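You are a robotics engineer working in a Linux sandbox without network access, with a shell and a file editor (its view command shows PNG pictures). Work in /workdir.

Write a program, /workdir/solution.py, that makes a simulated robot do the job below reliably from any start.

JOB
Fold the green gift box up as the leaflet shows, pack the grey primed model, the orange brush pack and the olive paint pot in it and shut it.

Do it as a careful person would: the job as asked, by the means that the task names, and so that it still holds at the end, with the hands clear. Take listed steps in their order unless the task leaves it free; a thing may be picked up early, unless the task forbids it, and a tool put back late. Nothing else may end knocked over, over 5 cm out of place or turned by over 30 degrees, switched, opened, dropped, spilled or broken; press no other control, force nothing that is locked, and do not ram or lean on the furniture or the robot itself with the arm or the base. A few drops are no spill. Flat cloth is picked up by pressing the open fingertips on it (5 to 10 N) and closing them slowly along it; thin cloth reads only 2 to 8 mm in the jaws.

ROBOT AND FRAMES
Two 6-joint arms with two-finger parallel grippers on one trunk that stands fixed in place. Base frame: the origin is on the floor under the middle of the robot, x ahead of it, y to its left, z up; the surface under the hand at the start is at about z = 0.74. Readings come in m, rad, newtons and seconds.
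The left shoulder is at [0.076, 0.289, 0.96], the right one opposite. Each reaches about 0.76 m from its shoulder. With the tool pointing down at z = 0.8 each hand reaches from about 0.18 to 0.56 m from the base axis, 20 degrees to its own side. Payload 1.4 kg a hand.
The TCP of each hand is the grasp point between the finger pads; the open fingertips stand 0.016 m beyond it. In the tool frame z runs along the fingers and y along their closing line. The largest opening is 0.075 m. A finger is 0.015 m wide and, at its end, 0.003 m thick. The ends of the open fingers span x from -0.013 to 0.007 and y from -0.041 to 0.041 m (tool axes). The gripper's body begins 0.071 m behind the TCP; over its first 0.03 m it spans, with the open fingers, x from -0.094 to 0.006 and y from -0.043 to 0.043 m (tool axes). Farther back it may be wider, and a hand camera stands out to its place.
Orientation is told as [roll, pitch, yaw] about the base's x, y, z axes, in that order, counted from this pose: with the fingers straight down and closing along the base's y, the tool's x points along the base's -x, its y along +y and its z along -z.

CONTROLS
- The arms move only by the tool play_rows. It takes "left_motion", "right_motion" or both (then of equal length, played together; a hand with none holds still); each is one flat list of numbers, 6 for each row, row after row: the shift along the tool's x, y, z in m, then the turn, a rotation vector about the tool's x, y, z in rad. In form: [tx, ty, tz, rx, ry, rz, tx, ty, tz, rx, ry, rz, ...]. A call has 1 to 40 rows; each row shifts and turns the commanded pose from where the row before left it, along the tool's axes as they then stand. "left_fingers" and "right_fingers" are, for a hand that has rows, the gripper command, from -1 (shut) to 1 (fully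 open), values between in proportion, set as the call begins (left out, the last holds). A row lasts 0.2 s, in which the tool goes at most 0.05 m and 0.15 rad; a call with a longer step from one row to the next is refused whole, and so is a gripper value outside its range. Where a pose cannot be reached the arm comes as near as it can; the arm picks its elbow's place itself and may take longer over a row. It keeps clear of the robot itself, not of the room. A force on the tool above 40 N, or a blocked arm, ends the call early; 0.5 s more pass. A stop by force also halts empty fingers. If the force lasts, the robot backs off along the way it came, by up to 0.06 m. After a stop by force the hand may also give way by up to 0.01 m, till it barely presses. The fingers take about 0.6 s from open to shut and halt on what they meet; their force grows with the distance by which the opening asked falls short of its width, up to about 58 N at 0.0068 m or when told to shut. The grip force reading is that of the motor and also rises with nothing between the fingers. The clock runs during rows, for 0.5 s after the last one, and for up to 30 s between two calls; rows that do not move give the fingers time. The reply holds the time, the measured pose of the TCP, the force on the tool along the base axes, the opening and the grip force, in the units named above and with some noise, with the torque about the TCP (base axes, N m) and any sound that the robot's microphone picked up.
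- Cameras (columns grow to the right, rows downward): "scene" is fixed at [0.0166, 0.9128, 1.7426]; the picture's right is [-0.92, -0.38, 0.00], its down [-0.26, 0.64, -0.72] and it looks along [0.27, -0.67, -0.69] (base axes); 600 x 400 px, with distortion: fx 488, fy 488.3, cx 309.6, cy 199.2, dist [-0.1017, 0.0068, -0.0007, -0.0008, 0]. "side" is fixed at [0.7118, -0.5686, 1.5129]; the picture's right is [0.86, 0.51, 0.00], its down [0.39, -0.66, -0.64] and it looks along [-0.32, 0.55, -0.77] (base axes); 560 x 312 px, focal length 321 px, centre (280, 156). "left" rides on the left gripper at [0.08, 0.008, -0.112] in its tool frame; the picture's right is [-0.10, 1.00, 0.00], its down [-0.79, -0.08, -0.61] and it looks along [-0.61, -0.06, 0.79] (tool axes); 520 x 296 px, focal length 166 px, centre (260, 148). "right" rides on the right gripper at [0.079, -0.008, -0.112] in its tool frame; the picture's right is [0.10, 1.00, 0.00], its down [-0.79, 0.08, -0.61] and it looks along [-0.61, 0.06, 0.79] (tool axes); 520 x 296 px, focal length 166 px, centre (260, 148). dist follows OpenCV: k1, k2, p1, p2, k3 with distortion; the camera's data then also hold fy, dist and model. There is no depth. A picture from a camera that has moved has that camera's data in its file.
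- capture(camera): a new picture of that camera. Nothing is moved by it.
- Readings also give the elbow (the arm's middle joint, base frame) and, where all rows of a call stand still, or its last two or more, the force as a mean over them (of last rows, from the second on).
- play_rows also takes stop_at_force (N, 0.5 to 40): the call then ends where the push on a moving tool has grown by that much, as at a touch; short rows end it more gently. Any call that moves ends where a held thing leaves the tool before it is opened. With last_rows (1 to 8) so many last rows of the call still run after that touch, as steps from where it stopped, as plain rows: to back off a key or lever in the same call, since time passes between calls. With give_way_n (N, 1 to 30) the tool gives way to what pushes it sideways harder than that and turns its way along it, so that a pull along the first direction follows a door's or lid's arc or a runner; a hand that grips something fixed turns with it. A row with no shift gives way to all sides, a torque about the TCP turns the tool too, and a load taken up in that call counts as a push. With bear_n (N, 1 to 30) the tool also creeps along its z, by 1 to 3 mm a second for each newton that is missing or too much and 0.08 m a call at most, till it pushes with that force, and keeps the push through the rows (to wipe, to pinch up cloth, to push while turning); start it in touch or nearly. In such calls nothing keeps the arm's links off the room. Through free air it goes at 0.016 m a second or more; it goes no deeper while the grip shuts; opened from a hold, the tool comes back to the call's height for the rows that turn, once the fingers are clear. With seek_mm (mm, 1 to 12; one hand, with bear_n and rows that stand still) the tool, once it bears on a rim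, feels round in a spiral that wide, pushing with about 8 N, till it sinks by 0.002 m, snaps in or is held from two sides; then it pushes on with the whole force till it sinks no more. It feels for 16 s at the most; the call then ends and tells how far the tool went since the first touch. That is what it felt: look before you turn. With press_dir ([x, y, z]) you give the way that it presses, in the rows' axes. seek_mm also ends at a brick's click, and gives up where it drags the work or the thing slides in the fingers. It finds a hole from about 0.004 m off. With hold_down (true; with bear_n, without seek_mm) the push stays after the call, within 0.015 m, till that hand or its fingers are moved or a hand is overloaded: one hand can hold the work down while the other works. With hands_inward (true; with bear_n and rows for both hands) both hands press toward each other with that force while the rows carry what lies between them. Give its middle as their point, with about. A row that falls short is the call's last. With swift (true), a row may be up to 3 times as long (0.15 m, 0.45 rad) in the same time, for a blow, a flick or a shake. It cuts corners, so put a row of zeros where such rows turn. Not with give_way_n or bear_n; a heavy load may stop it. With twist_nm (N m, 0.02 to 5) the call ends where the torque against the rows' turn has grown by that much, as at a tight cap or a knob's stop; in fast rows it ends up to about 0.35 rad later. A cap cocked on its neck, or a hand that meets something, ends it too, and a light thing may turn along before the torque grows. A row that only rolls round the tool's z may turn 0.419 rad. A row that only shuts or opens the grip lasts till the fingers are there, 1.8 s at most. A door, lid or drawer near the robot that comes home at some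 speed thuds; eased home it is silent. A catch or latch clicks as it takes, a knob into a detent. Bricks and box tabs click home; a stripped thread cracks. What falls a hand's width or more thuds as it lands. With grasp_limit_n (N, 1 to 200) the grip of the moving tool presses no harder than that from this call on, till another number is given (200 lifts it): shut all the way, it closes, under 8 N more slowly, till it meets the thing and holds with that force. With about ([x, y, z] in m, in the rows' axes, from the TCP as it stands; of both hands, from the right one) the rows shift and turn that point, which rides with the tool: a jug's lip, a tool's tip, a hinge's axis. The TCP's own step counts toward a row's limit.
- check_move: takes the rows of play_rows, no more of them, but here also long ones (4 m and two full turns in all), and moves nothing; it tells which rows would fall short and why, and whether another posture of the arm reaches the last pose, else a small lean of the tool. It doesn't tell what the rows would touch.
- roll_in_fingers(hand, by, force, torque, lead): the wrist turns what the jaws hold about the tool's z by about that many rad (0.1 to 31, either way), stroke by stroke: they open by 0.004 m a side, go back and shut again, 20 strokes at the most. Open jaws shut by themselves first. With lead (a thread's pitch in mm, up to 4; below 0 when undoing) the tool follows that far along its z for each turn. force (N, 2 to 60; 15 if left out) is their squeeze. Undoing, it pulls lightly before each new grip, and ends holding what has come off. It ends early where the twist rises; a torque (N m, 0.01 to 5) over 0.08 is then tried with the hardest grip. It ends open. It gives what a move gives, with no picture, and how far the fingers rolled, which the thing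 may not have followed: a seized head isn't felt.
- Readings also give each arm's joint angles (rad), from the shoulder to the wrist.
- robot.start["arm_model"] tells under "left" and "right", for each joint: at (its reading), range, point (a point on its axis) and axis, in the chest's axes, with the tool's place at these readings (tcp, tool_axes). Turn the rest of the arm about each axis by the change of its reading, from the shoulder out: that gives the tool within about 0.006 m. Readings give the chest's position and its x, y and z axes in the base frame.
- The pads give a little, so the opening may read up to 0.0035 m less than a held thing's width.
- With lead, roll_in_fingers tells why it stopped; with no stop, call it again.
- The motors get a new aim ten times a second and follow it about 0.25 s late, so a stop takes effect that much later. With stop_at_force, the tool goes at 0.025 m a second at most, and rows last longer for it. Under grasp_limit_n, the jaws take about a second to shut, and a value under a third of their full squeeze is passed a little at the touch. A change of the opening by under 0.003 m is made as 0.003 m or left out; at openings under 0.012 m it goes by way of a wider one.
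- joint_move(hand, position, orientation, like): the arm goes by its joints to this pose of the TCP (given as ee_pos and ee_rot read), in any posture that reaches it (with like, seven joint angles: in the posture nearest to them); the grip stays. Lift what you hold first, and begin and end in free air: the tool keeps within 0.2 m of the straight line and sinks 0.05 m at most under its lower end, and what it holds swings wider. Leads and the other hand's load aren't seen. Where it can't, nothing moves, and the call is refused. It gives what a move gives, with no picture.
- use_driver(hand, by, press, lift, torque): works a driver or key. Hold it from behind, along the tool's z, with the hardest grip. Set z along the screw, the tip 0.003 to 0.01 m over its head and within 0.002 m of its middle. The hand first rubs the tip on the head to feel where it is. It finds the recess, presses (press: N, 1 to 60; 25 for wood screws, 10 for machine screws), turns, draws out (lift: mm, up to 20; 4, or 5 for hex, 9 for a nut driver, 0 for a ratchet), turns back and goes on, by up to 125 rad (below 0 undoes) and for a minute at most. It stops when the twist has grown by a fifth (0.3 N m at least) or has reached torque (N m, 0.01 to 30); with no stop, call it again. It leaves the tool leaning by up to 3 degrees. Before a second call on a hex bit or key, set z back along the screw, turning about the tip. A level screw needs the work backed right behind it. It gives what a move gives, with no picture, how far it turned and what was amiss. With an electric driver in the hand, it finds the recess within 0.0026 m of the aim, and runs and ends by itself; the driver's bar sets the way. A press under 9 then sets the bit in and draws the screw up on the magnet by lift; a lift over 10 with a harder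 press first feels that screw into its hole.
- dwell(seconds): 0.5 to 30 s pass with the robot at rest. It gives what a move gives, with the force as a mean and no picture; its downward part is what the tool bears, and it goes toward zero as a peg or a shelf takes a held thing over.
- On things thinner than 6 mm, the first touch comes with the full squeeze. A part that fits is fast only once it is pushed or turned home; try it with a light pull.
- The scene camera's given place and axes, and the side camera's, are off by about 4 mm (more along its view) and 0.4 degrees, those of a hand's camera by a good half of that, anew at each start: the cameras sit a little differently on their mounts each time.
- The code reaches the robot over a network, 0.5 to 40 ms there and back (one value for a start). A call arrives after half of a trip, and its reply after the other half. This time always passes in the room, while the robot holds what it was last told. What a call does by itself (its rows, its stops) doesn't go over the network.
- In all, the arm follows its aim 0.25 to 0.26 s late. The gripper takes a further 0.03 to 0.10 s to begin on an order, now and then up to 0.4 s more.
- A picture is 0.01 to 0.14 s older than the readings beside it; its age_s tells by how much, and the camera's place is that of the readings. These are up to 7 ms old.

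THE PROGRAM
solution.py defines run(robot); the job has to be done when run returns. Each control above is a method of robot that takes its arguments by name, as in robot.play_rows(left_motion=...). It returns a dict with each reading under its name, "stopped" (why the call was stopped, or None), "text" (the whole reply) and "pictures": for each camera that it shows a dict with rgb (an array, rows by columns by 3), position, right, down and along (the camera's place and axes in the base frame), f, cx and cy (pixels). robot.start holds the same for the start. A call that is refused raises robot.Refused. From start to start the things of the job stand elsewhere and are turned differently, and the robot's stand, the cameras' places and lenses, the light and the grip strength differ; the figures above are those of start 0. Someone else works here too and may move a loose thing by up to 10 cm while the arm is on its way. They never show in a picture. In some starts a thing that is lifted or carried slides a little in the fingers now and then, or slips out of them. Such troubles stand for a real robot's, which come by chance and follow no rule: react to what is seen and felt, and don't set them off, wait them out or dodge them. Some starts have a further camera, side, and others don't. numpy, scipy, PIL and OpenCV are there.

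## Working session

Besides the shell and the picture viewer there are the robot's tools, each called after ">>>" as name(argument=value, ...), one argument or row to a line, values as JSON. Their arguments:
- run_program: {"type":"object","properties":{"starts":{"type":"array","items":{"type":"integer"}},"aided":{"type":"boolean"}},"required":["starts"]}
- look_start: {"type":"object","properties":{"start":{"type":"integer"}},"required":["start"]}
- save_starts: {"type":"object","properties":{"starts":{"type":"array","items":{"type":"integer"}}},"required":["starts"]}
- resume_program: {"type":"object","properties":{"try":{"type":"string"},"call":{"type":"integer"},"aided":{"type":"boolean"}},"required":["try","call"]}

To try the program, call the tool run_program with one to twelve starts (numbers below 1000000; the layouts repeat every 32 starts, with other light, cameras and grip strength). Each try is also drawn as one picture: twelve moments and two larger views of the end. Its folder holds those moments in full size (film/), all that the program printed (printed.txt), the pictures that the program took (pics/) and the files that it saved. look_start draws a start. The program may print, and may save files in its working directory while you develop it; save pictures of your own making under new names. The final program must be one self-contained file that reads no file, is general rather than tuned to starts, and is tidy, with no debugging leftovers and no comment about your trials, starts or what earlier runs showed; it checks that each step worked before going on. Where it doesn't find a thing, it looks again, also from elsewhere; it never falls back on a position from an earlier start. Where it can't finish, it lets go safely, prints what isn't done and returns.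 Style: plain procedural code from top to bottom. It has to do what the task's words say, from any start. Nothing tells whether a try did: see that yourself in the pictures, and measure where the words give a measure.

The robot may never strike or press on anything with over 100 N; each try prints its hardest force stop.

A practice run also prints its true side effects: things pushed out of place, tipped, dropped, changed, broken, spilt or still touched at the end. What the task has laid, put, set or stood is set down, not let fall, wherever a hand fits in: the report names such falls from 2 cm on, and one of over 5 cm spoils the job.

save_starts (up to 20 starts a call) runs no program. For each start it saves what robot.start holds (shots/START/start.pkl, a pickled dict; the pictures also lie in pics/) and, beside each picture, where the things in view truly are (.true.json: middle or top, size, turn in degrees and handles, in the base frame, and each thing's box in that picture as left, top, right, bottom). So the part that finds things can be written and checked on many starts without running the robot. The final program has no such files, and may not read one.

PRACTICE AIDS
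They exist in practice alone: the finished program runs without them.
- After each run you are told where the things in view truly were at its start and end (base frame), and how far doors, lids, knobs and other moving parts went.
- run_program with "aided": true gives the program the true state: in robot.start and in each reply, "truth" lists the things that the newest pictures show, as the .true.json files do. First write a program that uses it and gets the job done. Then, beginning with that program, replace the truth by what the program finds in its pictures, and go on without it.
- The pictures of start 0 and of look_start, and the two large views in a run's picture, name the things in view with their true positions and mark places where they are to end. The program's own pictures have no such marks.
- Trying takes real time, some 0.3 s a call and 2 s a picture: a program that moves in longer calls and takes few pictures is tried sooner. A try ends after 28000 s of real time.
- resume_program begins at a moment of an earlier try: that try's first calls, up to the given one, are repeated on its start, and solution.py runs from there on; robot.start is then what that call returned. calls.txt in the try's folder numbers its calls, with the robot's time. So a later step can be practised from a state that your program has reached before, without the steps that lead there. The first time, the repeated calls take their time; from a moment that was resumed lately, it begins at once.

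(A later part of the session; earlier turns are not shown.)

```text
truly, at the start (base frame, m): green gift box middle [0.437, 0.139, 0.741], turned -6.0 degrees; grey primed model middle [0.368, -0.155, 0.757], turned 150.0 degrees; green gift box inside top [0.437, 0.14, 0.743], turned -6.0 degrees; orange brush pack middle [0.527, -0.315, 0.75], turned -24.0 degrees; olive paint pot middle [0.549, -0.1, 0.756], turned -145.0 degrees; green gift box left side middle [0.322, 0.15, 0.741], turned to 0.0 degrees (shut 90.0, open 0.0); green gift box left front ear middle [0.312, 0.048, 0.741], turned to -0.0 degrees (shut 90.0, open 0.0); green gift box front wall middle [0.427, 0.038, 0.741], turned to -0.0 degrees (shut 90.0, open 0.0); green gift box left back ear middle [0.332, 0.25, 0.741], turned to 0.0 degrees (shut 90.0, open 0.0); green gift box wall top middle [0.424, 0.01, 0.741], turned to -0.0 degrees (shut 90.0, open 0.0); green gift box inner wall middle [0.422, -0.017, 0.741], turned to 0.0 degrees (shut 90.0, open 0.0); green gift box back wall middle [0.447, 0.239, 0.741], turned to -0.0 degrees (shut 90.0, open 0.0); green gift box right side middle [0.553, 0.127, 0.741], turned to 0.0 degrees (shut 90.0, open 0.0); green gift box left lid wing middle [0.352, 0.349, 0.741], turned to 0.0 degrees (shut 90.0, open 0.0); green gift box right front ear middle [0.542, 0.025, 0.741], turned to -0.0 degrees (shut 90.0, open 0.0); green gift box lid middle [0.457, 0.335, 0.741], turned to 0.0 degrees (shut 90.0, open 0.0)
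truly, at the end (base frame, m): green gift box middle [0.376, 0.061, 0.741], turned 23.0 degrees; grey primed model middle [0.364, 0.088, 0.769], turned 113.0 degrees; green gift box inside top [0.376, 0.062, 0.743], turned 23.0 degrees; orange brush pack middle [0.371, 0.025, 0.753], turned 24.0 degrees; olive paint pot middle [0.442, 0.06, 0.759], turned -62.0 degrees; green gift box lid middle [0.373, 0.068, 0.799], turned to 86.4 degrees (shut 90.0, open 0.0); green gift box back wall middle [0.346, 0.132, 0.766], turned to 86.8 degrees (shut 90.0, open 0.0); green gift box left back ear middle [0.288, 0.103, 0.766], turned to 89.4 degrees (shut 90.0, open 0.0); green gift box right back ear middle [0.406, 0.153, 0.766], turned to 89.4 degrees (shut 90.0, open 0.0); green gift box left front ear middle [0.348, -0.032, 0.766], turned to 89.6 degrees (shut 90.0, open 0.0); green gift box wall top middle [0.405, -0.007, 0.791], turned to 90.4 degrees (shut 90.0, open 0.0); green gift box left lid wing middle [0.295, 0.029, 0.781], turned to 87.8 degrees (shut 90.0, open 0.0); green gift box lid flap middle [0.402, 0.001, 0.787], turned to 91.1 degrees (shut 90.0, open 0.0); green gift box right lid wing middle [0.456, 0.098, 0.781], turned to 87.8 degrees (shut 90.0, open 0.0); green gift box left side middle [0.292, 0.024, 0.766], turned to 89.6 degrees (shut 90.0, open 0.0); green gift box front wall middle [0.407, -0.01, 0.766], turned to 89.4 degrees (shut 90.0, open 0.0)
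truly, parts that move: green gift box left side turns from 90 (shut) to 0 (open) degrees: 0 at the start, 0 to 148.7 on the way, 89.6 at the end; green gift box left front ear turns from 90 (shut) to 0 (open) degrees: -0 at the start, -29.9 to 129.3 on the way, 89.6 at the end; green gift box front wall turns from 90 (shut) to 0 (open) degrees: -0 at the start, -4.3 to 90.5 on the way, 89.4 at the end; green gift box left back ear turns from 90 (shut) to 0 (open) degrees: 0 at the start, -30.5 to 148.5 on the way, 89.4 at the end; green gift box wall top turns from 90 (shut) to 0 (open) degrees: -0 at the start, -1.1 to 90.5 on the way, 90.4 at the end; green gift box inner wall turns from 90 (shut) to 0 (open) degrees: 0 at the start, -2.6 to 110 on the way, 88.8 at the end; green gift box back wall turns from 90 (shut) to 0 (open) degrees: -0 at the start, -1.6 to 90.5 on the way, 86.8 at the end; green gift box right side turns from 90 (shut) to 0 (open) degrees: 0 at the start, 0 to 147.4 on the way, 89.5 at the end
gave up shut_box the hands do not reach the box as they must box 0.377 0.062 23 off [1.1 0.6 0.4] NB=10(89) FB=85(89) FW=89 BW=118(87) LID=50(86) NW=112(88) FWi=134(88) FL=101(91) wt90

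start 66: the program ran to its end; ended at 1598 s after 761 calls; force stops 0; side effects: none; picture: runs/123_start66/film.png
truly, at the start (base frame, m): green gift box middle [0.367, 0.29, 0.741], turned 172.0 degrees; grey primed model middle [0.499, -0.181, 0.757], turned -95.0 degrees; green gift box inside top [0.367, 0.288, 0.743], turned 172.0 degrees; orange brush pack middle [0.339, -0.095, 0.75], turned -73.0 degrees; olive paint pot middle [0.54, -0.107, 0.756], turned 118.0 degrees; green gift box back wall middle [0.353, 0.189, 0.741], turned to -0.0 degrees (shut 90.0, open 0.0); green gift box front wall middle [0.38, 0.39, 0.741], turned to -0.0 degrees (shut 90.0, open 0.0); green gift box left side middle [0.482, 0.274, 0.741], turned to 0.0 degrees (shut 90.0, open 0.0); green gift box right side middle [0.252, 0.306, 0.741], turned to -0.0 degrees (shut 90.0, open 0.0); green gift box wall top middle [0.384, 0.418, 0.741], turned to -0.0 degrees (shut 90.0, open 0.0); green gift box left back ear middle [0.468, 0.174, 0.741], turned to 0.0 degrees (shut 90.0, open 0.0); green gift box right back ear middle [0.238, 0.206, 0.741], turned to 0.0 degrees (shut 90.0, open 0.0); green gift box left front ear middle [0.496, 0.376, 0.741], turned to -0.0 degrees (shut 90.0, open 0.0); green gift box right front ear middle [0.266, 0.407, 0.741], turned to -0.0 degrees (shut 90.0, open 0.0); green gift box inner wall middle [0.388, 0.445, 0.741], turned to -0.0 degrees (shut 90.0, open 0.0); green gift box lid middle [0.34, 0.094, 0.741], turned to -0.0 degrees (shut 90.0, open 0.0)
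truly, at the end (base frame, m): green gift box middle [0.429, 0.034, 0.741], turned 16.0 degrees; grey primed model middle [0.428, 0.069, 0.76], turned -74.0 degrees; green gift box inside top [0.428, 0.036, 0.743], turned 16.0 degrees; orange brush pack middle [0.42, 0.001, 0.753], turned -165.0 degrees; blue box lid middle [0.436, -0.545, 0.757], turned -90.0 degrees; green gift box back wall middle [0.407, 0.109, 0.766], turned to 87.6 degrees (shut 90.0, open 0.0); green gift box left back ear middle [0.347, 0.087, 0.766], turned to 89.4 degrees (shut 90.0, open 0.0); green gift box right back ear middle [0.47, 0.122, 0.766], turned to 89.4 degrees (shut 90.0, open 0.0); green gift box left front ear middle [0.389, -0.054, 0.766], turned to 89.6 degrees (shut 90.0, open 0.0)
truly, parts that move: green gift box back wall turns from 90 (shut) to 0 (open) degrees: -0 at the start, -1.7 to 90.5 on the way, 87.6 at the end; green gift box front wall turns from 90 (shut) to 0 (open) degrees: -0 at the start, -6 to 90.5 on the way, 89.4 at the end; green gift box left side turns from 90 (shut) to 0 (open) degrees: 0 at the start, 0 to 150.6 on the way, 89.7 at the end; green gift box right side turns from 90 (shut) to 0 (open) degrees: -0 at the start, -0.6 to 148.7 on the way, 89.7 at the end; green gift box wall top turns from 90 (shut) to 0 (open) degrees: -0 at the start, -0.2 to 91.2 on the way, 89.9 at the end; green gift box left back ear turns from 90 (shut) to 0 (open) degrees: 0 at the start, -38.2 to 147.5 on the way, 89.4 at the end; green gift box right back ear turns from 90 (shut) to 0 (open) degrees: 0 at the start, -30.4 to 147.7 on the way, 89.4 at the end; green gift box left front ear turns from 90 (shut) to 0 (open) degrees: -0 at the start, -37.7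 to 130.5 on the way, 89.6 at the end
done shut_box 761 box 0.416 0.044 17 off [-13.2   9.9   1.2] NB=85(89) FB=86(89) FW=90 BW=88 LID=92(95) NW=91 FWi=92(90) FL=88(84) wt90

start 70: the program ran to its end; ended at 1565 s after 743 calls; force stops 0; side effects: none; picture: runs/123_start70/film.png
truly, at the start (base frame, m): green gift box middle [0.389, 0.116, 0.741], turned -35.0 degrees; grey primed model middle [0.589, -0.11, 0.757], turned 60.0 degrees; green gift box inside top [0.39, 0.117, 0.743], turned -35.0 degrees; orange brush pack middle [0.311, -0.156, 0.75], turned -1.0 degrees; olive paint pot middle [0.353, -0.246, 0.756], turned -167.0 degrees; green gift box left side middle [0.293, 0.182, 0.741], turned to 0.0 degrees (shut 90.0, open 0.0); green gift box left front ear middle [0.235, 0.097, 0.741], turned to -0.0 degrees (shut 90.0, open 0.0); green gift box front wall middle [0.331, 0.032, 0.741], turned to -0.0 degrees (shut 90.0, open 0.0); green gift box wall top middle [0.315, 0.009, 0.741], turned to -0.0 degrees (shut 90.0, open 0.0); green gift box left back ear middle [0.351, 0.264, 0.741], turned to 0.0 degrees (shut 90.0, open 0.0); green gift box inner wall middle [0.3, -0.013, 0.741], turned to 0.0 degrees (shut 90.0, open 0.0); green gift box back wall middle [0.446, 0.199, 0.741], turned to -0.0 degrees (shut 90.0, open 0.0); green gift box right side middle [0.484, 0.049, 0.741], turned to 0.0 degrees (shut 90.0, open 0.0); green gift box right front ear middle [0.426, -0.035, 0.741], turned to -0.0 degrees (shut 90.0, open 0.0); green gift box right back ear middle [0.541, 0.132, 0.741], turned to 0.0 degrees (shut 90.0, open 0.0); green gift box left lid wing middle [0.416, 0.34, 0.741], turned to 0.0 degrees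 (shut 90.0, open 0.0)
truly, at the end (base frame, m): green gift box middle [0.417, 0.048, 0.741], turned 18.0 degrees; grey primed model middle [0.415, 0.078, 0.76], turned 109.0 degrees; green gift box inside top [0.417, 0.05, 0.743], turned 18.0 degrees; orange brush pack middle [0.406, 0.015, 0.753], turned 18.0 degrees; olive paint pot middle [0.482, 0.042, 0.759], turned -149.0 degrees; blue box lid middle [0.436, -0.595, 0.757], turned -90.0 degrees; green gift box back wall middle [0.393, 0.122, 0.766], turned to 87.6 degrees (shut 90.0, open 0.0); green gift box left back ear middle [0.333, 0.098, 0.766], turned to 89.4 degrees (shut 90.0, open 0.0); green gift box right back ear middle [0.455, 0.138, 0.766], turned to 89.5 degrees (shut 90.0, open 0.0); green gift box lid middle [0.415, 0.055, 0.787], turned to 95.0 degrees (shut 90.0, open 0.0)
truly, parts that move: green gift box left side turns from 90 (shut) to 0 (open) degrees: 0 at the start, 0 to 150.3 on the way, 89.8 at the end; green gift box left front ear turns from 90 (shut) to 0 (open) degrees: -0 at the start, -36.5 to 129.7 on the way, 89.6 at the end; green gift box front wall turns from 90 (shut) to 0 (open) degrees: -0 at the start, -4.8 to 90.5 on the way, 89.4 at the end; green gift box wall top turns from 90 (shut) to 0 (open) degrees: -0 at the start, -1.1 to 95.8 on the way, 90 at the end; green gift box left back ear turns from 90 (shut) to 0 (open) degrees: 0 at the start, -37 to 148.5 on the way, 89.4 at the end; green gift box inner wall turns from 90 (shut) to 0 (open) degrees: 0 at the start, -1.8 to 109.3 on the way, 89.1 at the end; green gift box back wall turns from 90 (shut) to 0 (open) degrees: -0 at the start, -2 to 90.5 on the way, 87.6 at the end; green gift box right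 side turns from 90 (shut) to 0 (open) degrees: 0 at the start, -0.4 to 149.9 on the way, 89.7 at the end
done shut_box 743 box 0.415 0.041 18 off [-1.7 -7.4 -0.4] NB=86(89) FB=86(90) FW=87(89) BW=88 LID=92(95) NW=90 FWi=90 FL=88(85) wt90

start 74: the program ran to its end; ended at 1401 s after 655 calls; force stops 0; side effects: none; picture: runs/123_start74/film.png
truly, at the start (base frame, m): green gift box middle [0.477, 0.059, 0.741], turned 16.0 degrees; grey primed model middle [0.564, -0.257, 0.757], turned 101.0 degrees; green gift box inside top [0.476, 0.061, 0.743], turned 16.0 degrees; orange brush pack middle [0.364, -0.267, 0.75], turned 88.0 degrees; olive paint pot middle [0.49, -0.167, 0.756], turned -151.0 degrees; green gift box left side middle [0.365, 0.028, 0.741], turned to 0.0 degrees (shut 90.0, open 0.0); green gift box left back ear middle [0.338, 0.125, 0.741], turned to 0.0 degrees (shut 90.0, open 0.0); green gift box left front ear middle [0.393, -0.07, 0.741], turned to -0.0 degrees (shut 90.0, open 0.0); green gift box left lid wing middle [0.321, 0.224, 0.741], turned to 0.0 degrees (shut 90.0, open 0.0); green gift box inner wall middle [0.519, -0.091, 0.741], turned to -0.0 degrees (shut 90.0, open 0.0); green gift box back wall middle [0.45, 0.157, 0.741], turned to -0.0 degrees (shut 90.0, open 0.0); green gift box wall top middle [0.511, -0.065, 0.741], turned to -0.0 degrees (shut 90.0, open 0.0); green gift box front wall middle [0.504, -0.038, 0.741], turned to -0.0 degrees (shut 90.0, open 0.0); green gift box lid middle [0.424, 0.249, 0.741], turned to 0.0 degrees (shut 90.0, open 0.0); green gift box right side middle [0.589, 0.091, 0.741], turned to 0.0 degrees (shut 90.0, open 0.0); green gift box lid flap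 middle [0.399, 0.338, 0.741], turned to 0.0 degrees (shut 90.0, open 0.0)
truly, at the end (base frame, m): green gift box middle [0.403, 0.039, 0.741], turned 17.0 degrees; grey primed model middle [0.401, 0.069, 0.76], turned 105.0 degrees; green gift box inside top [0.402, 0.04, 0.743], turned 17.0 degrees; olive paint pot middle [0.472, 0.033, 0.759], turned -135.0 degrees; blue box lid middle [0.486, -0.595, 0.757], turned -90.0 degrees; green gift box back wall middle [0.38, 0.113, 0.766], turned to 87.6 degrees (shut 90.0, open 0.0); green gift box left back ear middle [0.321, 0.09, 0.766], turned to 89.5 degrees (shut 90.0, open 0.0); green gift box right back ear middle [0.443, 0.128, 0.766], turned to 89.4 degrees (shut 90.0, open 0.0)
truly, parts that move: green gift box left side turns from 90 (shut) to 0 (open) degrees: 0 at the start, 0 to 155.4 on the way, 90.6 at the end; green gift box left back ear turns from 90 (shut) to 0 (open) degrees: 0 at the start, -54.8 to 148.1 on the way, 89.5 at the end; green gift box left front ear turns from 90 (shut) to 0 (open) degrees: -0 at the start, -54.4 to 130.1 on the way, 89.6 at the end; green gift box left lid wing turns from 90 (shut) to 0 (open) degrees: 0 at the start, 0 to 149.5 on the way, 89.1 at the end; green gift box inner wall turns from 90 (shut) to 0 (open) degrees: -0 at the start, -1.7 to 110.6 on the way, 88.9 at the end; green gift box back wall turns from 90 (shut) to 0 (open) degrees: -0 at the start, -1.8 to 90.5 on the way, 87.6 at the end; green gift box wall top turns from 90 (shut) to 0 (open) degrees: -0 at the start, -2.2 to 91.7 on the way, 90.3 at the end; green gift box front wall turns from 90 (shut) to 0 (open) degrees: -0 at the start, -5.1 to 90.5 on the way, 89.4 at the end
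done shut_box 655 box 0.416 0.036 17 off [13.2 -3.3 -0. ] NB=86(90) FB=86(89) FW=89 BW=105(88) LID=74(95) NW=91 FWi=92(88) FL=93(84) wt90

start 76: the program ran to its end; ended at 1681 s after 807 calls; force stops 1, the hardest at 40 N; side effects: none; picture: runs/123_start76/film.png
truly, at the start (base frame, m): green gift box middle [0.5, 0.09, 0.741], turned 19.0 degrees; grey primed model middle [0.566, -0.256, 0.757], turned 143.0 degrees; green gift box inside top [0.5, 0.092, 0.743], turned 19.0 degrees; orange brush pack middle [0.368, -0.233, 0.75], turned 79.0 degrees; olive paint pot middle [0.512, -0.144, 0.756], turned -30.0 degrees; green gift box left back ear middle [0.358, 0.147, 0.741], turned to 0.0 degrees (shut 90.0, open 0.0); green gift box left side middle [0.391, 0.052, 0.741], turned to 0.0 degrees (shut 90.0, open 0.0); green gift box left lid wing middle [0.335, 0.244, 0.741], turned to 0.0 degrees (shut 90.0, open 0.0); green gift box back wall middle [0.467, 0.186, 0.741], turned to -0.0 degrees (shut 90.0, open 0.0); green gift box left front ear middle [0.425, -0.045, 0.741], turned to -0.0 degrees (shut 90.0, open 0.0); green gift box lid middle [0.435, 0.276, 0.741], turned to 0.0 degrees (shut 90.0, open 0.0); green gift box front wall middle [0.534, -0.006, 0.741], turned to -0.0 degrees (shut 90.0, open 0.0); green gift box wall top middle [0.543, -0.032, 0.741], turned to -0.0 degrees (shut 90.0, open 0.0); green gift box lid flap middle [0.405, 0.363, 0.741], turned to 0.0 degrees (shut 90.0, open 0.0); green gift box right back ear middle [0.577, 0.223, 0.741], turned to 0.0 degrees (shut 90.0, open 0.0); green gift box inner wall middle [0.552, -0.058, 0.741], turned to -0.0 degrees (shut 90.0, open 0.0)
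truly, at the end (base frame, m): green gift box middle [0.406, 0.026, 0.741], turned 15.0 degrees; grey primed model middle [0.399, 0.055, 0.76], turned 106.0 degrees; green gift box inside top [0.405, 0.027, 0.743], turned 15.0 degrees; orange brush pack middle [0.394, -0.007, 0.753], turned 15.0 degrees; olive paint pot middle [0.464, 0.015, 0.759], turned 27.0 degrees; blue box lid middle [0.486, -0.595, 0.757], turned -90.0 degrees; green gift box back wall middle [0.386, 0.101, 0.766], turned to 87.6 degrees (shut 90.0, open 0.0); green gift box left back ear middle [0.325, 0.08, 0.766], turned to 89.4 degrees (shut 90.0, open 0.0); green gift box right back ear middle [0.448, 0.113, 0.766], turned to 89.4 degrees (shut 90.0, open 0.0); green gift box left front ear middle [0.365, -0.061, 0.766], turned to 89.6 degrees (shut 90.0, open 0.0)
truly, parts that move: green gift box left back ear turns from 90 (shut) to 0 (open) degrees: 0 at the start, -37.4 to 147.4 on the way, 89.4 at the end; green gift box left side turns from 90 (shut) to 0 (open) degrees: 0 at the start, 0 to 150.4 on the way, 89.8 at the end; green gift box left lid wing turns from 90 (shut) to 0 (open) degrees: 0 at the start, 0 to 150.4 on the way, 89.5 at the end; green gift box back wall turns from 90 (shut) to 0 (open) degrees: -0 at the start, -3.7 to 90.5 on the way, 87.6 at the end; green gift box left front ear turns from 90 (shut) to 0 (open) degrees: -0 at the start, -36.9 to 130.7 on the way, 89.6 at the end; green gift box lid turns from 90 (shut) to 0 (open) degrees: 0 at the start, -2.4 to 94.8 on the way, 94.8 at the end; green gift box front wall turns from 90 (shut) to 0 (open) degrees: -0 at the start, -4.8 to 90.5 on the way, 89.4 at the end; green gift box wall top turns from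 90 (shut) to 0 (open) degrees: -0 at the start, -0.2 to 95.9 on the way, 90.9 at the end
done shut_box 807 box 0.419 0.039 18 off [13.1 13.   2.5] NB=86(89) FB=86(89) FW=90 BW=90 LID=88(95) NW=91 FWi=90 FL=88(85) wt91

start 77: the program ran to its end; ended at 1649 s after 780 calls; force stops 0; side effects: none; picture: runs/123_start77/film.png
truly, at the start (base frame, m): green gift box middle [0.482, 0.045, 0.741], turned 13.0 degrees; grey primed model middle [0.583, -0.215, 0.757], turned 63.0 degrees; green gift box inside top [0.482, 0.047, 0.743], turned 13.0 degrees; orange brush pack middle [0.421, -0.322, 0.75], turned -113.0 degrees; olive paint pot middle [0.347, -0.233, 0.756], turned 38.0 degrees; green gift box left back ear middle [0.346, 0.117, 0.741], turned to 0.0 degrees (shut 90.0, open 0.0); green gift box left side middle [0.369, 0.019, 0.741], turned to 0.0 degrees (shut 90.0, open 0.0); green gift box left lid wing middle [0.334, 0.217, 0.741], turned to 0.0 degrees (shut 90.0, open 0.0); green gift box back wall middle [0.459, 0.144, 0.741], turned to -0.0 degrees (shut 90.0, open 0.0); green gift box lid middle [0.438, 0.237, 0.741], turned to 0.0 degrees (shut 90.0, open 0.0); green gift box left front ear middle [0.392, -0.081, 0.741], turned to -0.0 degrees (shut 90.0, open 0.0); green gift box front wall middle [0.504, -0.054, 0.741], turned to -0.0 degrees (shut 90.0, open 0.0); green gift box lid flap middle [0.418, 0.327, 0.741], turned to 0.0 degrees (shut 90.0, open 0.0); green gift box inner wall middle [0.517, -0.108, 0.741], turned to -0.0 degrees (shut 90.0, open 0.0); green gift box wall top middle [0.511, -0.081, 0.741], turned to -0.0 degrees (shut 90.0, open 0.0); green gift box right back ear middle [0.573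, 0.169, 0.741], turned to 0.0 degrees (shut 90.0, open 0.0)
truly, at the end (base frame, m): green gift box middle [0.429, 0.028, 0.741], turned 15.0 degrees; green gift box inside top [0.428, 0.029, 0.743], turned 15.0 degrees; orange brush pack middle [0.414, -0.006, 0.753], turned -165.0 degrees; olive paint pot middle [0.491, 0.02, 0.759], turned 54.0 degrees; blue box lid middle [0.486, -0.645, 0.757], turned -90.0 degrees; green gift box back wall middle [0.408, 0.103, 0.766], turned to 87.6 degrees (shut 90.0, open 0.0); green gift box left back ear middle [0.347, 0.082, 0.766], turned to 89.4 degrees (shut 90.0, open 0.0); green gift box right back ear middle [0.471, 0.116, 0.766], turned to 89.4 degrees (shut 90.0, open 0.0); green gift box left front ear middle [0.388, -0.06, 0.766], turned to 89.6 degrees (shut 90.0, open 0.0)
truly, parts that move: green gift box left back ear turns from 90 (shut) to 0 (open) degrees: 0 at the start, -44 to 148.6 on the way, 89.4 at the end; green gift box left side turns from 90 (shut) to 0 (open) degrees: 0 at the start, 0 to 152.2 on the way, 89.7 at the end; green gift box left lid wing turns from 90 (shut) to 0 (open) degrees: 0 at the start, 0 to 149.3 on the way, 88.9 at the end; green gift box back wall turns from 90 (shut) to 0 (open) degrees: -0 at the start, -3.3 to 90.5 on the way, 87.6 at the end; green gift box lid turns from 90 (shut) to 0 (open) degrees: 0 at the start, -2.4 to 95 on the way, 95 at the end; green gift box left front ear turns from 90 (shut) to 0 (open) degrees: -0 at the start, -43.6 to 130.3 on the way, 89.6 at the end; green gift box front wall turns from 90 (shut) to 0 (open) degrees: -0 at the start, -4.9 to 90.5 on the way, 89.4 at the end; green gift box lid flap turns from 90 (shut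) to 0 (open) degrees: 0 at the start, -1.2 to 118.4 on the way, 84.6 at the end
done shut_box 780 box 0.418 0.035 17 off [-10.8   6.9   2.2] NB=87(89) FB=85(89) FW=79(89) BW=84(88) LID=95 NW=91 FWi=92 FL=88(85) wt91

start 81: the program ran to its end; ended at 1832 s after 868 calls; force stops 0; side effects: none; picture: runs/123_start81/film.png
truly, at the start (base frame, m): green gift box middle [0.491, 0.089, 0.741], turned -24.0 degrees; grey primed model middle [0.661, -0.199, 0.757], turned 40.0 degrees; green gift box inside top [0.492, 0.091, 0.743], turned -24.0 degrees; orange brush pack middle [0.39, -0.149, 0.75], turned -130.0 degrees; olive paint pot middle [0.424, -0.235, 0.756], turned 69.0 degrees; green gift box left front ear middle [0.344, 0.041, 0.741], turned to -0.0 degrees (shut 90.0, open 0.0); green gift box left side middle [0.384, 0.135, 0.741], turned to 0.0 degrees (shut 90.0, open 0.0); green gift box left back ear middle [0.425, 0.228, 0.741], turned to 0.0 degrees (shut 90.0, open 0.0); green gift box front wall middle [0.45, -0.004, 0.741], turned to -0.0 degrees (shut 90.0, open 0.0); green gift box wall top middle [0.439, -0.029, 0.741], turned to -0.0 degrees (shut 90.0, open 0.0); green gift box inner wall middle [0.428, -0.055, 0.741], turned to -0.0 degrees (shut 90.0, open 0.0); green gift box back wall middle [0.531, 0.182, 0.741], turned to -0.0 degrees (shut 90.0, open 0.0); green gift box left lid wing middle [0.474, 0.315, 0.741], turned to 0.0 degrees (shut 90.0, open 0.0); green gift box right front ear middle [0.556, -0.051, 0.741], turned to -0.0 degrees (shut 90.0, open 0.0); green gift box right side middle [0.597, 0.043, 0.741], turned to 0.0 degrees (shut 90.0, open 0.0); green gift box lid middle [0.57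, 0.27, 0.741], turned to 0.0 degrees (shut 90.0, open 0.0)
truly, at the end (base frame, m): green gift box middle [0.427, 0.03, 0.741], turned 15.0 degrees; grey primed model middle [0.425, 0.061, 0.76], turned 105.0 degrees; green gift box inside top [0.427, 0.031, 0.743], turned 15.0 degrees; orange brush pack middle [0.415, -0.005, 0.753], turned -165.0 degrees; olive paint pot middle [0.49, 0.024, 0.759], turned 147.0 degrees; blue box lid middle [0.536, -0.595, 0.757], turned -90.0 degrees; green gift box back wall middle [0.407, 0.104, 0.766], turned to 87.6 degrees (shut 90.0, open 0.0); green gift box left back ear middle [0.346, 0.084, 0.765], turned to 89.5 degrees (shut 90.0, open 0.0); green gift box right back ear middle [0.47, 0.117, 0.766], turned to 89.4 degrees (shut 90.0, open 0.0)
truly, parts that move: green gift box left front ear turns from 90 (shut) to 0 (open) degrees: -0 at the start, -71.2 to 129.5 on the way, 89.6 at the end; green gift box left side turns from 90 (shut) to 0 (open) degrees: 0 at the start, 0 to 160.3 on the way, 91.1 at the end; green gift box left back ear turns from 90 (shut) to 0 (open) degrees: 0 at the start, -71.6 to 149.5 on the way, 89.5 at the end; green gift box front wall turns from 90 (shut) to 0 (open) degrees: -0 at the start, -5.7 to 90.5 on the way, 89.4 at the end; green gift box wall top turns from 90 (shut) to 0 (open) degrees: -0 at the start, -2.8 to 97.4 on the way, 89.9 at the end; green gift box inner wall turns from 90 (shut) to 0 (open) degrees: -0 at the start, -0 to 109.2 on the way, 89.9 at the end; green gift box back wall turns from 90 (shut) to 0 (open) degrees: -0 at the start, -4.6 to 90.5 on the way, 87.6 at the end; green gift box left lid wing turns from 90 (shut) to 0 (open) degrees: 0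 at the start, 0 to 149.4 on the way, 89.2 at the end
done shut_box 868 box 0.435 0.037 17 off [7.7 6.8 1.7] NB=87 FB=87(89) FW=86(89) BW=88 LID=92(95) NW=90 FWi=92 FL=88(84) wt90

start 83: the program ran to its end; ended at 2496 s after 1182 calls; force stops 4, the hardest at 40 N; side effects: none; picture: runs/123_start83/film.png
truly, at the start (base frame, m): green gift box middle [0.56, 0.18, 0.741], turned 29.0 degrees; grey primed model middle [0.653, -0.089, 0.757], turned 10.0 degrees; green gift box inside top [0.559, 0.181, 0.743], turned 29.0 degrees; orange brush pack middle [0.493, -0.15, 0.75], turned -174.0 degrees; olive paint pot middle [0.44, -0.091, 0.756], turned 146.0 degrees; green gift box left back ear middle [0.41, 0.212, 0.741], turned to 0.0 degrees (shut 90.0, open 0.0); green gift box left side middle [0.458, 0.124, 0.741], turned to 0.0 degrees (shut 90.0, open 0.0); green gift box left lid wing middle [0.371, 0.304, 0.741], turned to 0.0 degrees (shut 90.0, open 0.0); green gift box back wall middle [0.511, 0.268, 0.741], turned to -0.0 degrees (shut 90.0, open 0.0); green gift box left front ear middle [0.508, 0.034, 0.741], turned to -0.0 degrees (shut 90.0, open 0.0); green gift box lid middle [0.465, 0.353, 0.741], turned to -0.0 degrees (shut 90.0, open 0.0); blue box lid middle [0.586, -0.495, 0.757], turned -90.0 degrees; green gift box front wall middle [0.609, 0.091, 0.741], turned to -0.0 degrees (shut 90.0, open 0.0); green gift box wall top middle [0.622, 0.066, 0.741], turned to -0.0 degrees (shut 90.0, open 0.0); green gift box lid flap middle [0.421, 0.433, 0.741], turned to 0.0 degrees (shut 90.0, open 0.0); green gift box inner wall middle [0.636, 0.042, 0.741], turned to -0.0 degrees (shut 90.0, open 0.0)
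truly, at the end (base frame, m): green gift box middle [0.49, -0.098, 0.741], turned 19.0 degrees; grey primed model middle [0.494, -0.058, 0.76], turned -70.0 degrees; green gift box inside top [0.49, -0.096, 0.743], turned 19.0 degrees; orange brush pack middle [0.484, -0.125, 0.753], turned -160.0 degrees; olive paint pot middle [0.551, -0.098, 0.759], turned -136.0 degrees; green gift box lid flap middle [0.44, 0.053, 0.917], turned to 76.5 degrees (shut 90.0, open 0.0); green gift box left lid wing middle [0.362, -0.006, 0.851], turned to 75.4 degrees (shut 90.0, open 0.0); green gift box lid middle [0.445, 0.038, 0.84], turned to 20.5 degrees (shut 90.0, open 0.0); green gift box left side middle [0.403, -0.127, 0.766], turned to 88.8 degrees (shut 90.0, open 0.0); green gift box left back ear middle [0.406, -0.049, 0.767], turned to 88.8 degrees (shut 90.0, open 0.0); green gift box right lid wing middle [0.532, 0.051, 0.851], turned to 89.1 degrees (shut 90.0, open 0.0); green gift box left front ear middle [0.454, -0.187, 0.767], turned to 89.8 degrees (shut 90.0, open 0.0); green gift box wall top middle [0.514, -0.168, 0.791], turned to 84.4 degrees (shut 90.0, open 0.0); green gift box inner wall middle [0.513, -0.164, 0.767], turned to 94.7 degrees (shut 90.0, open 0.0); green gift box back wall middle [0.46, -0.008, 0.759], turned to 43.7 degrees (shut 90.0, open 0.0); green gift box front wall middle [0.515, -0.171, 0.766], turned to 89.4 degrees (shut 90.0, open 0.0)
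truly, parts that move: green gift box left back ear turns from 90 (shut) to 0 (open) degrees: 0 at the start, -58.6 to 148.3 on the way, 88.8 at the end; green gift box left side turns from 90 (shut) to 0 (open) degrees: 0 at the start, 0 to 156.6 on the way, 88.8 at the end; green gift box left lid wing turns from 90 (shut) to 0 (open) degrees: 0 at the start, 0 to 148.4 on the way, 75.4 at the end; green gift box back wall turns from 90 (shut) to 0 (open) degrees: -0 at the start, -3.8 to 91 on the way, 43.7 at the end; green gift box left front ear turns from 90 (shut) to 0 (open) degrees: -0 at the start, -58.2 to 130.4 on the way, 89.8 at the end; green gift box lid turns from 90 (shut) to 0 (open) degrees: -0 at the start, -1.4 to 42.5 on the way, 20.5 at the end; green gift box front wall turns from 90 (shut) to 0 (open) degrees: -0 at the start, -3 to 90.5 on the way, 89.4 at the end; green gift box wall top turns from 90 (shut) to 0 (open) degrees: -0 at the start, -1.7 to 90.1 on the way, 84.4 at the end
gave up shut_box could not shut the lid box 0.484 -0.109 17 off [ -6.3 -11.1  -1.8] NB=88 FB=89 FW=88 BW=43 LID=22 NW=77 FWi=90 FL=76 wt84

start 88: the program ran to its end; ended at 1461 s after 685 calls; force stops 0; side effects: none; picture: runs/123_start88/film.png
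truly, at the start (base frame, m): green gift box middle [0.394, 0.052, 0.741], turned 35.0 degrees; grey primed model middle [0.63, -0.187, 0.757], turned -103.0 degrees; green gift box inside top [0.393, 0.053, 0.743], turned 35.0 degrees; orange brush pack middle [0.397, -0.269, 0.75], turned -101.0 degrees; olive paint pot middle [0.587, -0.34, 0.756], turned 168.0 degrees; green gift box left back ear middle [0.242, 0.067, 0.741], turned to 0.0 degrees (shut 90.0, open 0.0); green gift box left side middle [0.3, -0.016, 0.741], turned to 0.0 degrees (shut 90.0, open 0.0); green gift box left front ear middle [0.359, -0.099, 0.741], turned to -0.0 degrees (shut 90.0, open 0.0); green gift box back wall middle [0.336, 0.134, 0.741], turned to -0.0 degrees (shut 90.0, open 0.0); green gift box left lid wing middle [0.192, 0.154, 0.741], turned to 0.0 degrees (shut 90.0, open 0.0); green gift box lid middle [0.28, 0.213, 0.741], turned to -0.0 degrees (shut 90.0, open 0.0); green gift box front wall middle [0.453, -0.031, 0.741], turned to -0.0 degrees (shut 90.0, open 0.0); green gift box inner wall middle [0.485, -0.076, 0.741], turned to -0.0 degrees (shut 90.0, open 0.0); green gift box wall top middle [0.469, -0.053, 0.741], turned to -0.0 degrees (shut 90.0, open 0.0); green gift box right back ear middle [0.43, 0.201, 0.741], turned to 0.0 degrees (shut 90.0, open 0.0); green gift box right side middle [0.489, 0.119, 0.741], turned to 0.0 degrees (shut 90.0, open 0.0)
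truly, at the end (base frame, m): green gift box middle [0.421, 0.044, 0.741], turned 19.0 degrees; grey primed model middle [0.418, 0.075, 0.76], turned -71.0 degrees; green gift box inside top [0.42, 0.045, 0.743], turned 19.0 degrees; olive paint pot middle [0.485, 0.038, 0.759], turned 67.0 degrees; blue box lid middle [0.436, -0.645, 0.757], turned -90.0 degrees; green gift box back wall middle [0.396, 0.117, 0.766], turned to 87.4 degrees (shut 90.0, open 0.0); green gift box left back ear middle [0.337, 0.093, 0.766], turned to 89.4 degrees (shut 90.0, open 0.0); green gift box right back ear middle [0.458, 0.134, 0.766], turned to 89.4 degrees (shut 90.0, open 0.0); green gift box lid middle [0.418, 0.051, 0.791], turned to 92.4 degrees (shut 90.0, open 0.0)
truly, parts that move: green gift box left back ear turns from 90 (shut) to 0 (open) degrees: 0 at the start, -36.7 to 147.9 on the way, 89.4 at the end; green gift box left side turns from 90 (shut) to 0 (open) degrees: 0 at the start, 0 to 150.2 on the way, 89.7 at the end; green gift box left front ear turns from 90 (shut) to 0 (open) degrees: -0 at the start, -36.2 to 129.6 on the way, 89.6 at the end; green gift box back wall turns from 90 (shut) to 0 (open) degrees: -0 at the start, -2.4 to 90.5 on the way, 87.4 at the end; green gift box left lid wing turns from 90 (shut) to 0 (open) degrees: 0 at the start, 0 to 149.5 on the way, 89.2 at the end; green gift box lid turns from 90 (shut) to 0 (open) degrees: -0 at the start, -1.3 to 94.9 on the way, 92.4 at the end; green gift box front wall turns from 90 (shut) to 0 (open) degrees: -0 at the start, -4.4 to 90.5 on the way, 89.4 at the end; green gift box inner wall turns from 90 (shut) to 0 (open) degrees: -0 at the start, -1.2 to 109.8 on the way, 87.9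 at the end
done shut_box 685 box 0.419 0.040 18 off [-2.  -4.  -0.7] NB=86(89) FB=86(89) FW=91 BW=89 LID=89(92) NW=90 FWi=91 FL=88 wt91
```

```bash
cd /workdir; grep -H '!!' runs/123_start*/log.txt | sed 's/runs.123_//; s/(the readings are from after the stop); the commanded pose is now the measured one//; s/.log.txt//' | cut -c1-220; echo; awk '/## 9/{f=1} f' runs/123_start64/log.txt | grep -v glance | sed -e 's/NB=[^ ]* //; s/FB=[^ ]* //' | cut -c1-150 | head -60
```

```text
start39:1299s !! Miss the box is not where it was ['glance:1310']
start39:1505s !! Miss the box is not where it was ['glance:1310']
start64:1205s !! Miss the model slipped out ['carry_item:1470', 'set_down:1432']
start64:1334s !! Miss the model is not where it was ['sight_item:1393']
start64:2980s !! GiveUp the hands do not reach the box as they must ['prepare:1652']
start76:903s !! Miss stopped in row 6 (right hand): the force on the tool passed its limit at 40 N  ['roll_in:1827', 'follow:837', 'play:726']
start83:430s !! Miss stopped in row 25 (left hand): the force on the tool passed its limit at 40 N  ['slide:1594', 'together:845', 'play:726']
start83:1860s !! Miss stopped in row 4 (left hand): the force on the tool passed its limit at 40 N  ['shut:1928', 'steer:853', 'play:726']
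start83:1959s !! Miss stopped in row 1 (right hand): the held thing left the tool; the commanded pose is now the measured one ['shut:1928', 'steer:853', 'play:726']
start83:2090s !! Miss stopped in row 5 (right hand): the held thing left the tool; the commanded pose is now the measured one ['shut:1929', 'follow:837', 'play:726']
start83:2196s !! Miss stopped in row 4 (left hand): the force on the tool passed its limit at 40 N  ['shut:1928', 'steer:853', 'play:726']
start83:2473s !! Miss stopped in row 4 (left hand): the force on the tool passed its limit at 40 N  ['shut:1928', 'steer:853', 'play:726']
start88:1229s !! Miss the brush pack is not between the fingers ['carry_item:1458']

1162s ## 9 pack_items call 535 real 1307
1162s lock
1162s   prepare r2:0.80
1182s   look box 0.406 0.024 25 off [1.7 0.3 0.2] FW=89 BW=20 LID=4(-0) NW=91 FWi=90 FL=52(60) wt90
1182s carry_item model [0.377 0.045 0.44 ] True
1186s   sight_item 9 [ 0.373 -0.297  1.041]
1187s   sight_item 1 [ 0.373 -0.298  1.036]
  >> play_rows 1198.7 stopped in row 12 (right hand): the held thing left the tool; the commanded pose is now the measured one
1205s !! Miss the model slipped out ['carry_item:1470', 'set_down:1432']
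1205s let_go
1223s   look box 0.406 0.024 25 off [1.5 0.3 0.2] FW=88 BW=19(22) LID=5(-0) NW=91 FWi=90 FL=51(60) wt90
1223s seek_item model
1301s carry_item model [0.377 0.045 0.44 ] True
1310s   sight_item 10 [ 0.413 -0.213  1.026]
1312s   sight_item 3 [ 0.415 -0.211  1.033]
1334s !! Miss the model is not where it was ['sight_item:1393']
1334s let_go
1351s   look box 0.406 0.024 25 off [1.6 0.  0.2] FW=88 BW=21 LID=2 NW=91 FWi=90 FL=53(60) wt90
1351s seek_item model
1430s carry_item brush pack [ 0.398 -0.01   3.582] True
1438s   sight_item 61 [ 0.485 -0.272  2.706]
1446s   look box 0.406 0.024 25 off [ 1.9 -0.1  0.2] FW=88 BW=22 LID=0 NW=90 FWi=91 FL=53(60) wt90
1446s carry_item brush pack [ 0.399 -0.01   3.581] True
1451s   sight_item 12 [ 0.48  -0.262  2.706]
1452s   sight_item 2 [ 0.481 -0.261  2.711]
1473s   sight_item 3 [ 0.401 -0.01   3.594]
1478s   look box 0.406 0.025 25 off [2.2 0.6 0.3] FW=88 BW=21 LID=2 NW=90 FWi=91 FL=53(60) wt90
1478s carry_item paint pot [0.467 0.025 1.488] True
1483s   sight_item 5 [ 0.469 -0.383  0.   ]
1484s   sight_item 1 [ 0.47  -0.382  0.   ]
1507s   sight_item 2 [0.469 0.025 1.488]
1514s   look box 0.406 0.025 25 off [1.5 0.6 0.3] FW=88 BW=25(22) LID=-4(-0) NW=90 FWi=90 FL=60 wt90
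1514s ## 10 shut_box call 747 real 1639
1514s shut
1514s   prepare l3:0.49 r7:0.80
1614s   look box 0.407 0.014 23 off [1.5 0.1 0.5] FW=91 BW=85 LID=86 NW=91 FWi=91 FL=89(91) wt90
1614s shut
1614s   best_place 0.13 [0.405 0.06  0.177]
1614s move_box [0.405 0.06  0.177]
1614s slide [0.405 0.06  0.177]
1660s   look box 0.407 0.014 23 off [ 0.5 -0.   0.6] FW=91 BW=86 LID=87 NW=91 FWi=92(89) FL=90 wt90
1660s slide [0.405 0.06  0.177]
1702s   look box 0.407 0.014 23 off [0.5 0.  0.6] FW=91 BW=86 LID=86 NW=92(89) FWi=93(89) FL=91 wt90
1702s slide [0.405 0.06  0.177]
1746s   look box 0.407 0.014 23 off [ 0.6 -0.   0.6] FW=91 BW=86 LID=86 NW=92(89) FWi=94(89) FL=92 wt90
1746s slide [0.405 0.06  0.177]
1789s   look box 0.406 0.014 23 off [0.4 0.1 0.6] FW=91 BW=86 LID=86 NW=93(89) FWi=96(89) FL=94 wt90
1789s slide [0.405 0.06  0.177]
1832s   look box 0.407 0.014 23 off [0.7 0.  0.6] FW=91 BW=86 LID=86 NW=93(89) FWi=98(89) FL=95(91) wt90
1832s slide [0.405 0.06  0.177]
1875s   look box 0.407 0.014 23 off [ 0.8 -0.2  0.6] FW=91 BW=86 LID=86 NW=94(89) FWi=99(89) FL=96(91) wt90
1875s slide [0.405 0.06  0.177]
1916s   look box 0.407 0.014 23 off [0.6 0.  0.6] FW=91 BW=86 LID=86 NW=94(89) FWi=100(89) FL=96(91) wt90
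1916s slide [0.405 0.06  0.177]
1958s   look box 0.407 0.014 23 off [0.8 0.  0.6] FW=91 BW=86 LID=86 NW=95(89) FWi=101(89) FL=97(91) wt90
1958s slide [0.405 0.06  0.177]
2000s   look box 0.407 0.014 23 off [0.6 0.3 0.6] FW=91 BW=86 LID=86 NW=96(89) FWi=102(89) FL=97(91) wt90
2000s slide [0.405 0.06  0.177]
2042s   look box 0.407 0.014 23 off [0.6 0.  0.6] FW=91 BW=86 LID=86 NW=96(89) FWi=105(89) FL=98(91) wt90
2042s   best_place 0.12 [0.42  0.04  0.297]
```

```bash
cd /workdir; awk '/## 9/{f=1} f' runs/123_start83/log.txt | grep -v 'glance\|>>' | sed -e 's/NB=[^ ]* //; s/FB=[^ ]* //' | cut -c1-150 | head -64; grep -E 'take_bear|survey' runs/123_start83/log.txt | cut -c1-220
```

```text
1591s ## 9 pack_items call 739 real 1770
1591s lock
1591s   best_place 0.80 [ 0.455  0.06  -0.207]
1591s move_box [ 0.455  0.06  -0.207]
1610s   look box 0.459 0.058 -12 off [ 0.  -8.7 -2.1] FW=93(90) BW=18 LID=-2 NW=89 FWi=86(89) FL=61 wt82
1616s   prepare l2:0.80
1633s   look box 0.458 0.058 -12 off [-1.5 -9.8 -2.1] FW=90 BW=17 LID=-2 NW=89 FWi=87 FL=61 wt89
1633s carry_item model [0.482 0.085 2.93 ] True
1638s   sight_item 9 [ 0.58  -0.325 -2.65 ]
1640s   sight_item 3 [ 0.58  -0.327 -2.669]
1670s   sight_item 8 [ 0.588 -0.325 -2.673]
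1677s   look box 0.458 0.058 -12 off [ -1.6 -10.2  -2.2] FW=90 BW=18 LID=-2 NW=89 FWi=87 FL=61 wt89
1677s carry_item model [0.482 0.085 2.929] True
1681s   sight_item 5 [ 0.584 -0.327 -2.652]
1683s   sight_item 3 [ 0.585 -0.329 -2.666]
1706s   sight_item 18 [0.491 0.078 2.789]
1713s   look box 0.459 0.058 -12 off [-0.8 -9.7 -2.2] FW=90 BW=17 LID=-0 NW=89 FWi=89 FL=59 wt89
1713s carry_item brush pack [ 0.433  0.035 -0.213] True
1717s   sight_item 4 [ 0.488 -0.261 -0.   ]
1719s   sight_item 1 [ 0.488 -0.26   0.001]
1740s   sight_item 3 [ 0.436  0.037 -0.211]
1746s   look box 0.459 0.058 -12 off [ -1.4 -10.2  -2.2] FW=90 BW=18 LID=-2 NW=89 FWi=87 FL=61 wt89
1746s carry_item paint pot [0.507 0.021 0.834] True
1752s   sight_item 7 [ 0.447 -0.341  0.   ]
1753s   sight_item 1 [ 0.448 -0.341  0.   ]
1775s   sight_item 3 [0.505 0.023 0.834]
1782s   look box 0.459 0.058 -12 off [ -1.3 -10.1  -1.2] FW=90 BW=17 LID=-1 NW=89 FWi=86(89) FL=60 wt89
1782s ## 10 shut_box call 860 real 1942
1782s shut
1782s   best_place 0.74 [0.455 0.    0.297]
1782s move_box [0.455 0.    0.297]
1803s   look box 0.455 0.002 18 off [-3.1 -8.  -1.4] FW=82(89) BW=20 LID=-5(-1) NW=90 FWi=89 FL=63(60) wt88
1803s   prepare l2:0.80 r7:0.80
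1860s !! Miss stopped in row 4 (left hand): the force on the tool passed its limit at 40 N (the readings are from after the stop); the commanded pose 
1860s let_go
1898s   look box 0.475 -0.070 22 off [ -3.8 -12.2  -1.3] FW=89 BW=44 LID=17 NW=82 FWi=88 FL=76 wt88
1898s shut
1921s   prepare l3:0.80 r9:0.76
1959s !! Miss stopped in row 1 (right hand): the held thing left the tool; the commanded pose is now the measured one ['shut:1928', 'steer:853', 'play
1959s let_go
1995s   look box 0.510 -0.149 36 off [ -6.5 -12.8  -1.8] FW=89 BW=47 LID=17(20) NW=82 FWi=88 FL=76 wt88
1995s shut
1995s   best_place 0.80 [0.455 0.    0.297]
1995s move_box [0.455 0.    0.297]
2031s   look box 0.460 -0.003 17 off [-2.4 -9.1 -0.6] FW=92(89) BW=45 LID=18 NW=81 FWi=88 FL=75 wt87
2031s   prepare l2:0.80 r7:0.75
2090s !! Miss stopped in row 5 (right hand): the held thing left the tool; the commanded pose is now the measured one ['shut:1929', 'follow:837', 'pla
2090s let_go
2112s   look box 0.480 -0.121 21 off [ -6.5 -11.2  -1.6] FW=88 BW=44 LID=19 NW=79(76) FWi=87 FL=78 wt87
2112s shut
2112s   best_place 0.80 [0.455 0.    0.297]
2112s move_box [0.455 0.    0.297]
2141s   look box 0.457 -0.002 17 off [-3.9 -9.1 -1.9] FW=92(89) BW=44 LID=20 NW=78 FWi=87 FL=76 wt85
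2141s   prepare l3:0.80 r7:0.80
2196s !! Miss stopped in row 4 (left hand): the force on the tool passed its limit at 40 N (the readings are from after the stop); the commanded pose 
2196s let_go
2219s   look box 0.476 -0.075 20 off [ -4.6 -11.9  -1.1] FW=89 BW=43 LID=20 NW=78 FWi=88 FL=77 wt86
2219s shut
2231s   prepare l3:0.80 r9:0.75
2369s   look box 0.494 -0.168 16 off [ -7.4 -12.5  -1.1] FW=89 BW=46 LID=22 NW=77 FWi=88 FL=76 wt86
2369s shut
2369s   best_place 0.80 [0.455 0.    0.297]
2369s move_box [0.455 0.    0.297]
2418s   look box 0.456 -0.002 16 off [-4.1 -8.4 -1.6] FW=93(89) BW=47 LID=20 NW=80(76) FWi=89 FL=77 wt84
38s   take_bearings 10 box 0.557 0.167 28 off [ -3.1 -13.1  -1.4] wt0 {'l': [-2.0, -1.8, 1.7, -1.9, 1.6, 2.0], 'r': [-1.7, -0.1, 0.7, 2.0, 0.5, -1.0]}
38s   survey edge 0.380 {'model': [0.64, -0.09, -1.431], 'brush pack': [0.482, -0.162, 0.08], 'paint pot': [0.429, -0.101, 0.0]}
307s   take_bearings 10 box 0.476 0.024 44 off [ -2.8 -11.8  -1.5] wt0 {'l': [-2.1, -1.1, 1.0, -2.1, 1.8, 2.0], 'r': [-1.8, 0.7, -0.7, 2.8, 0.0, -0.9]}
```

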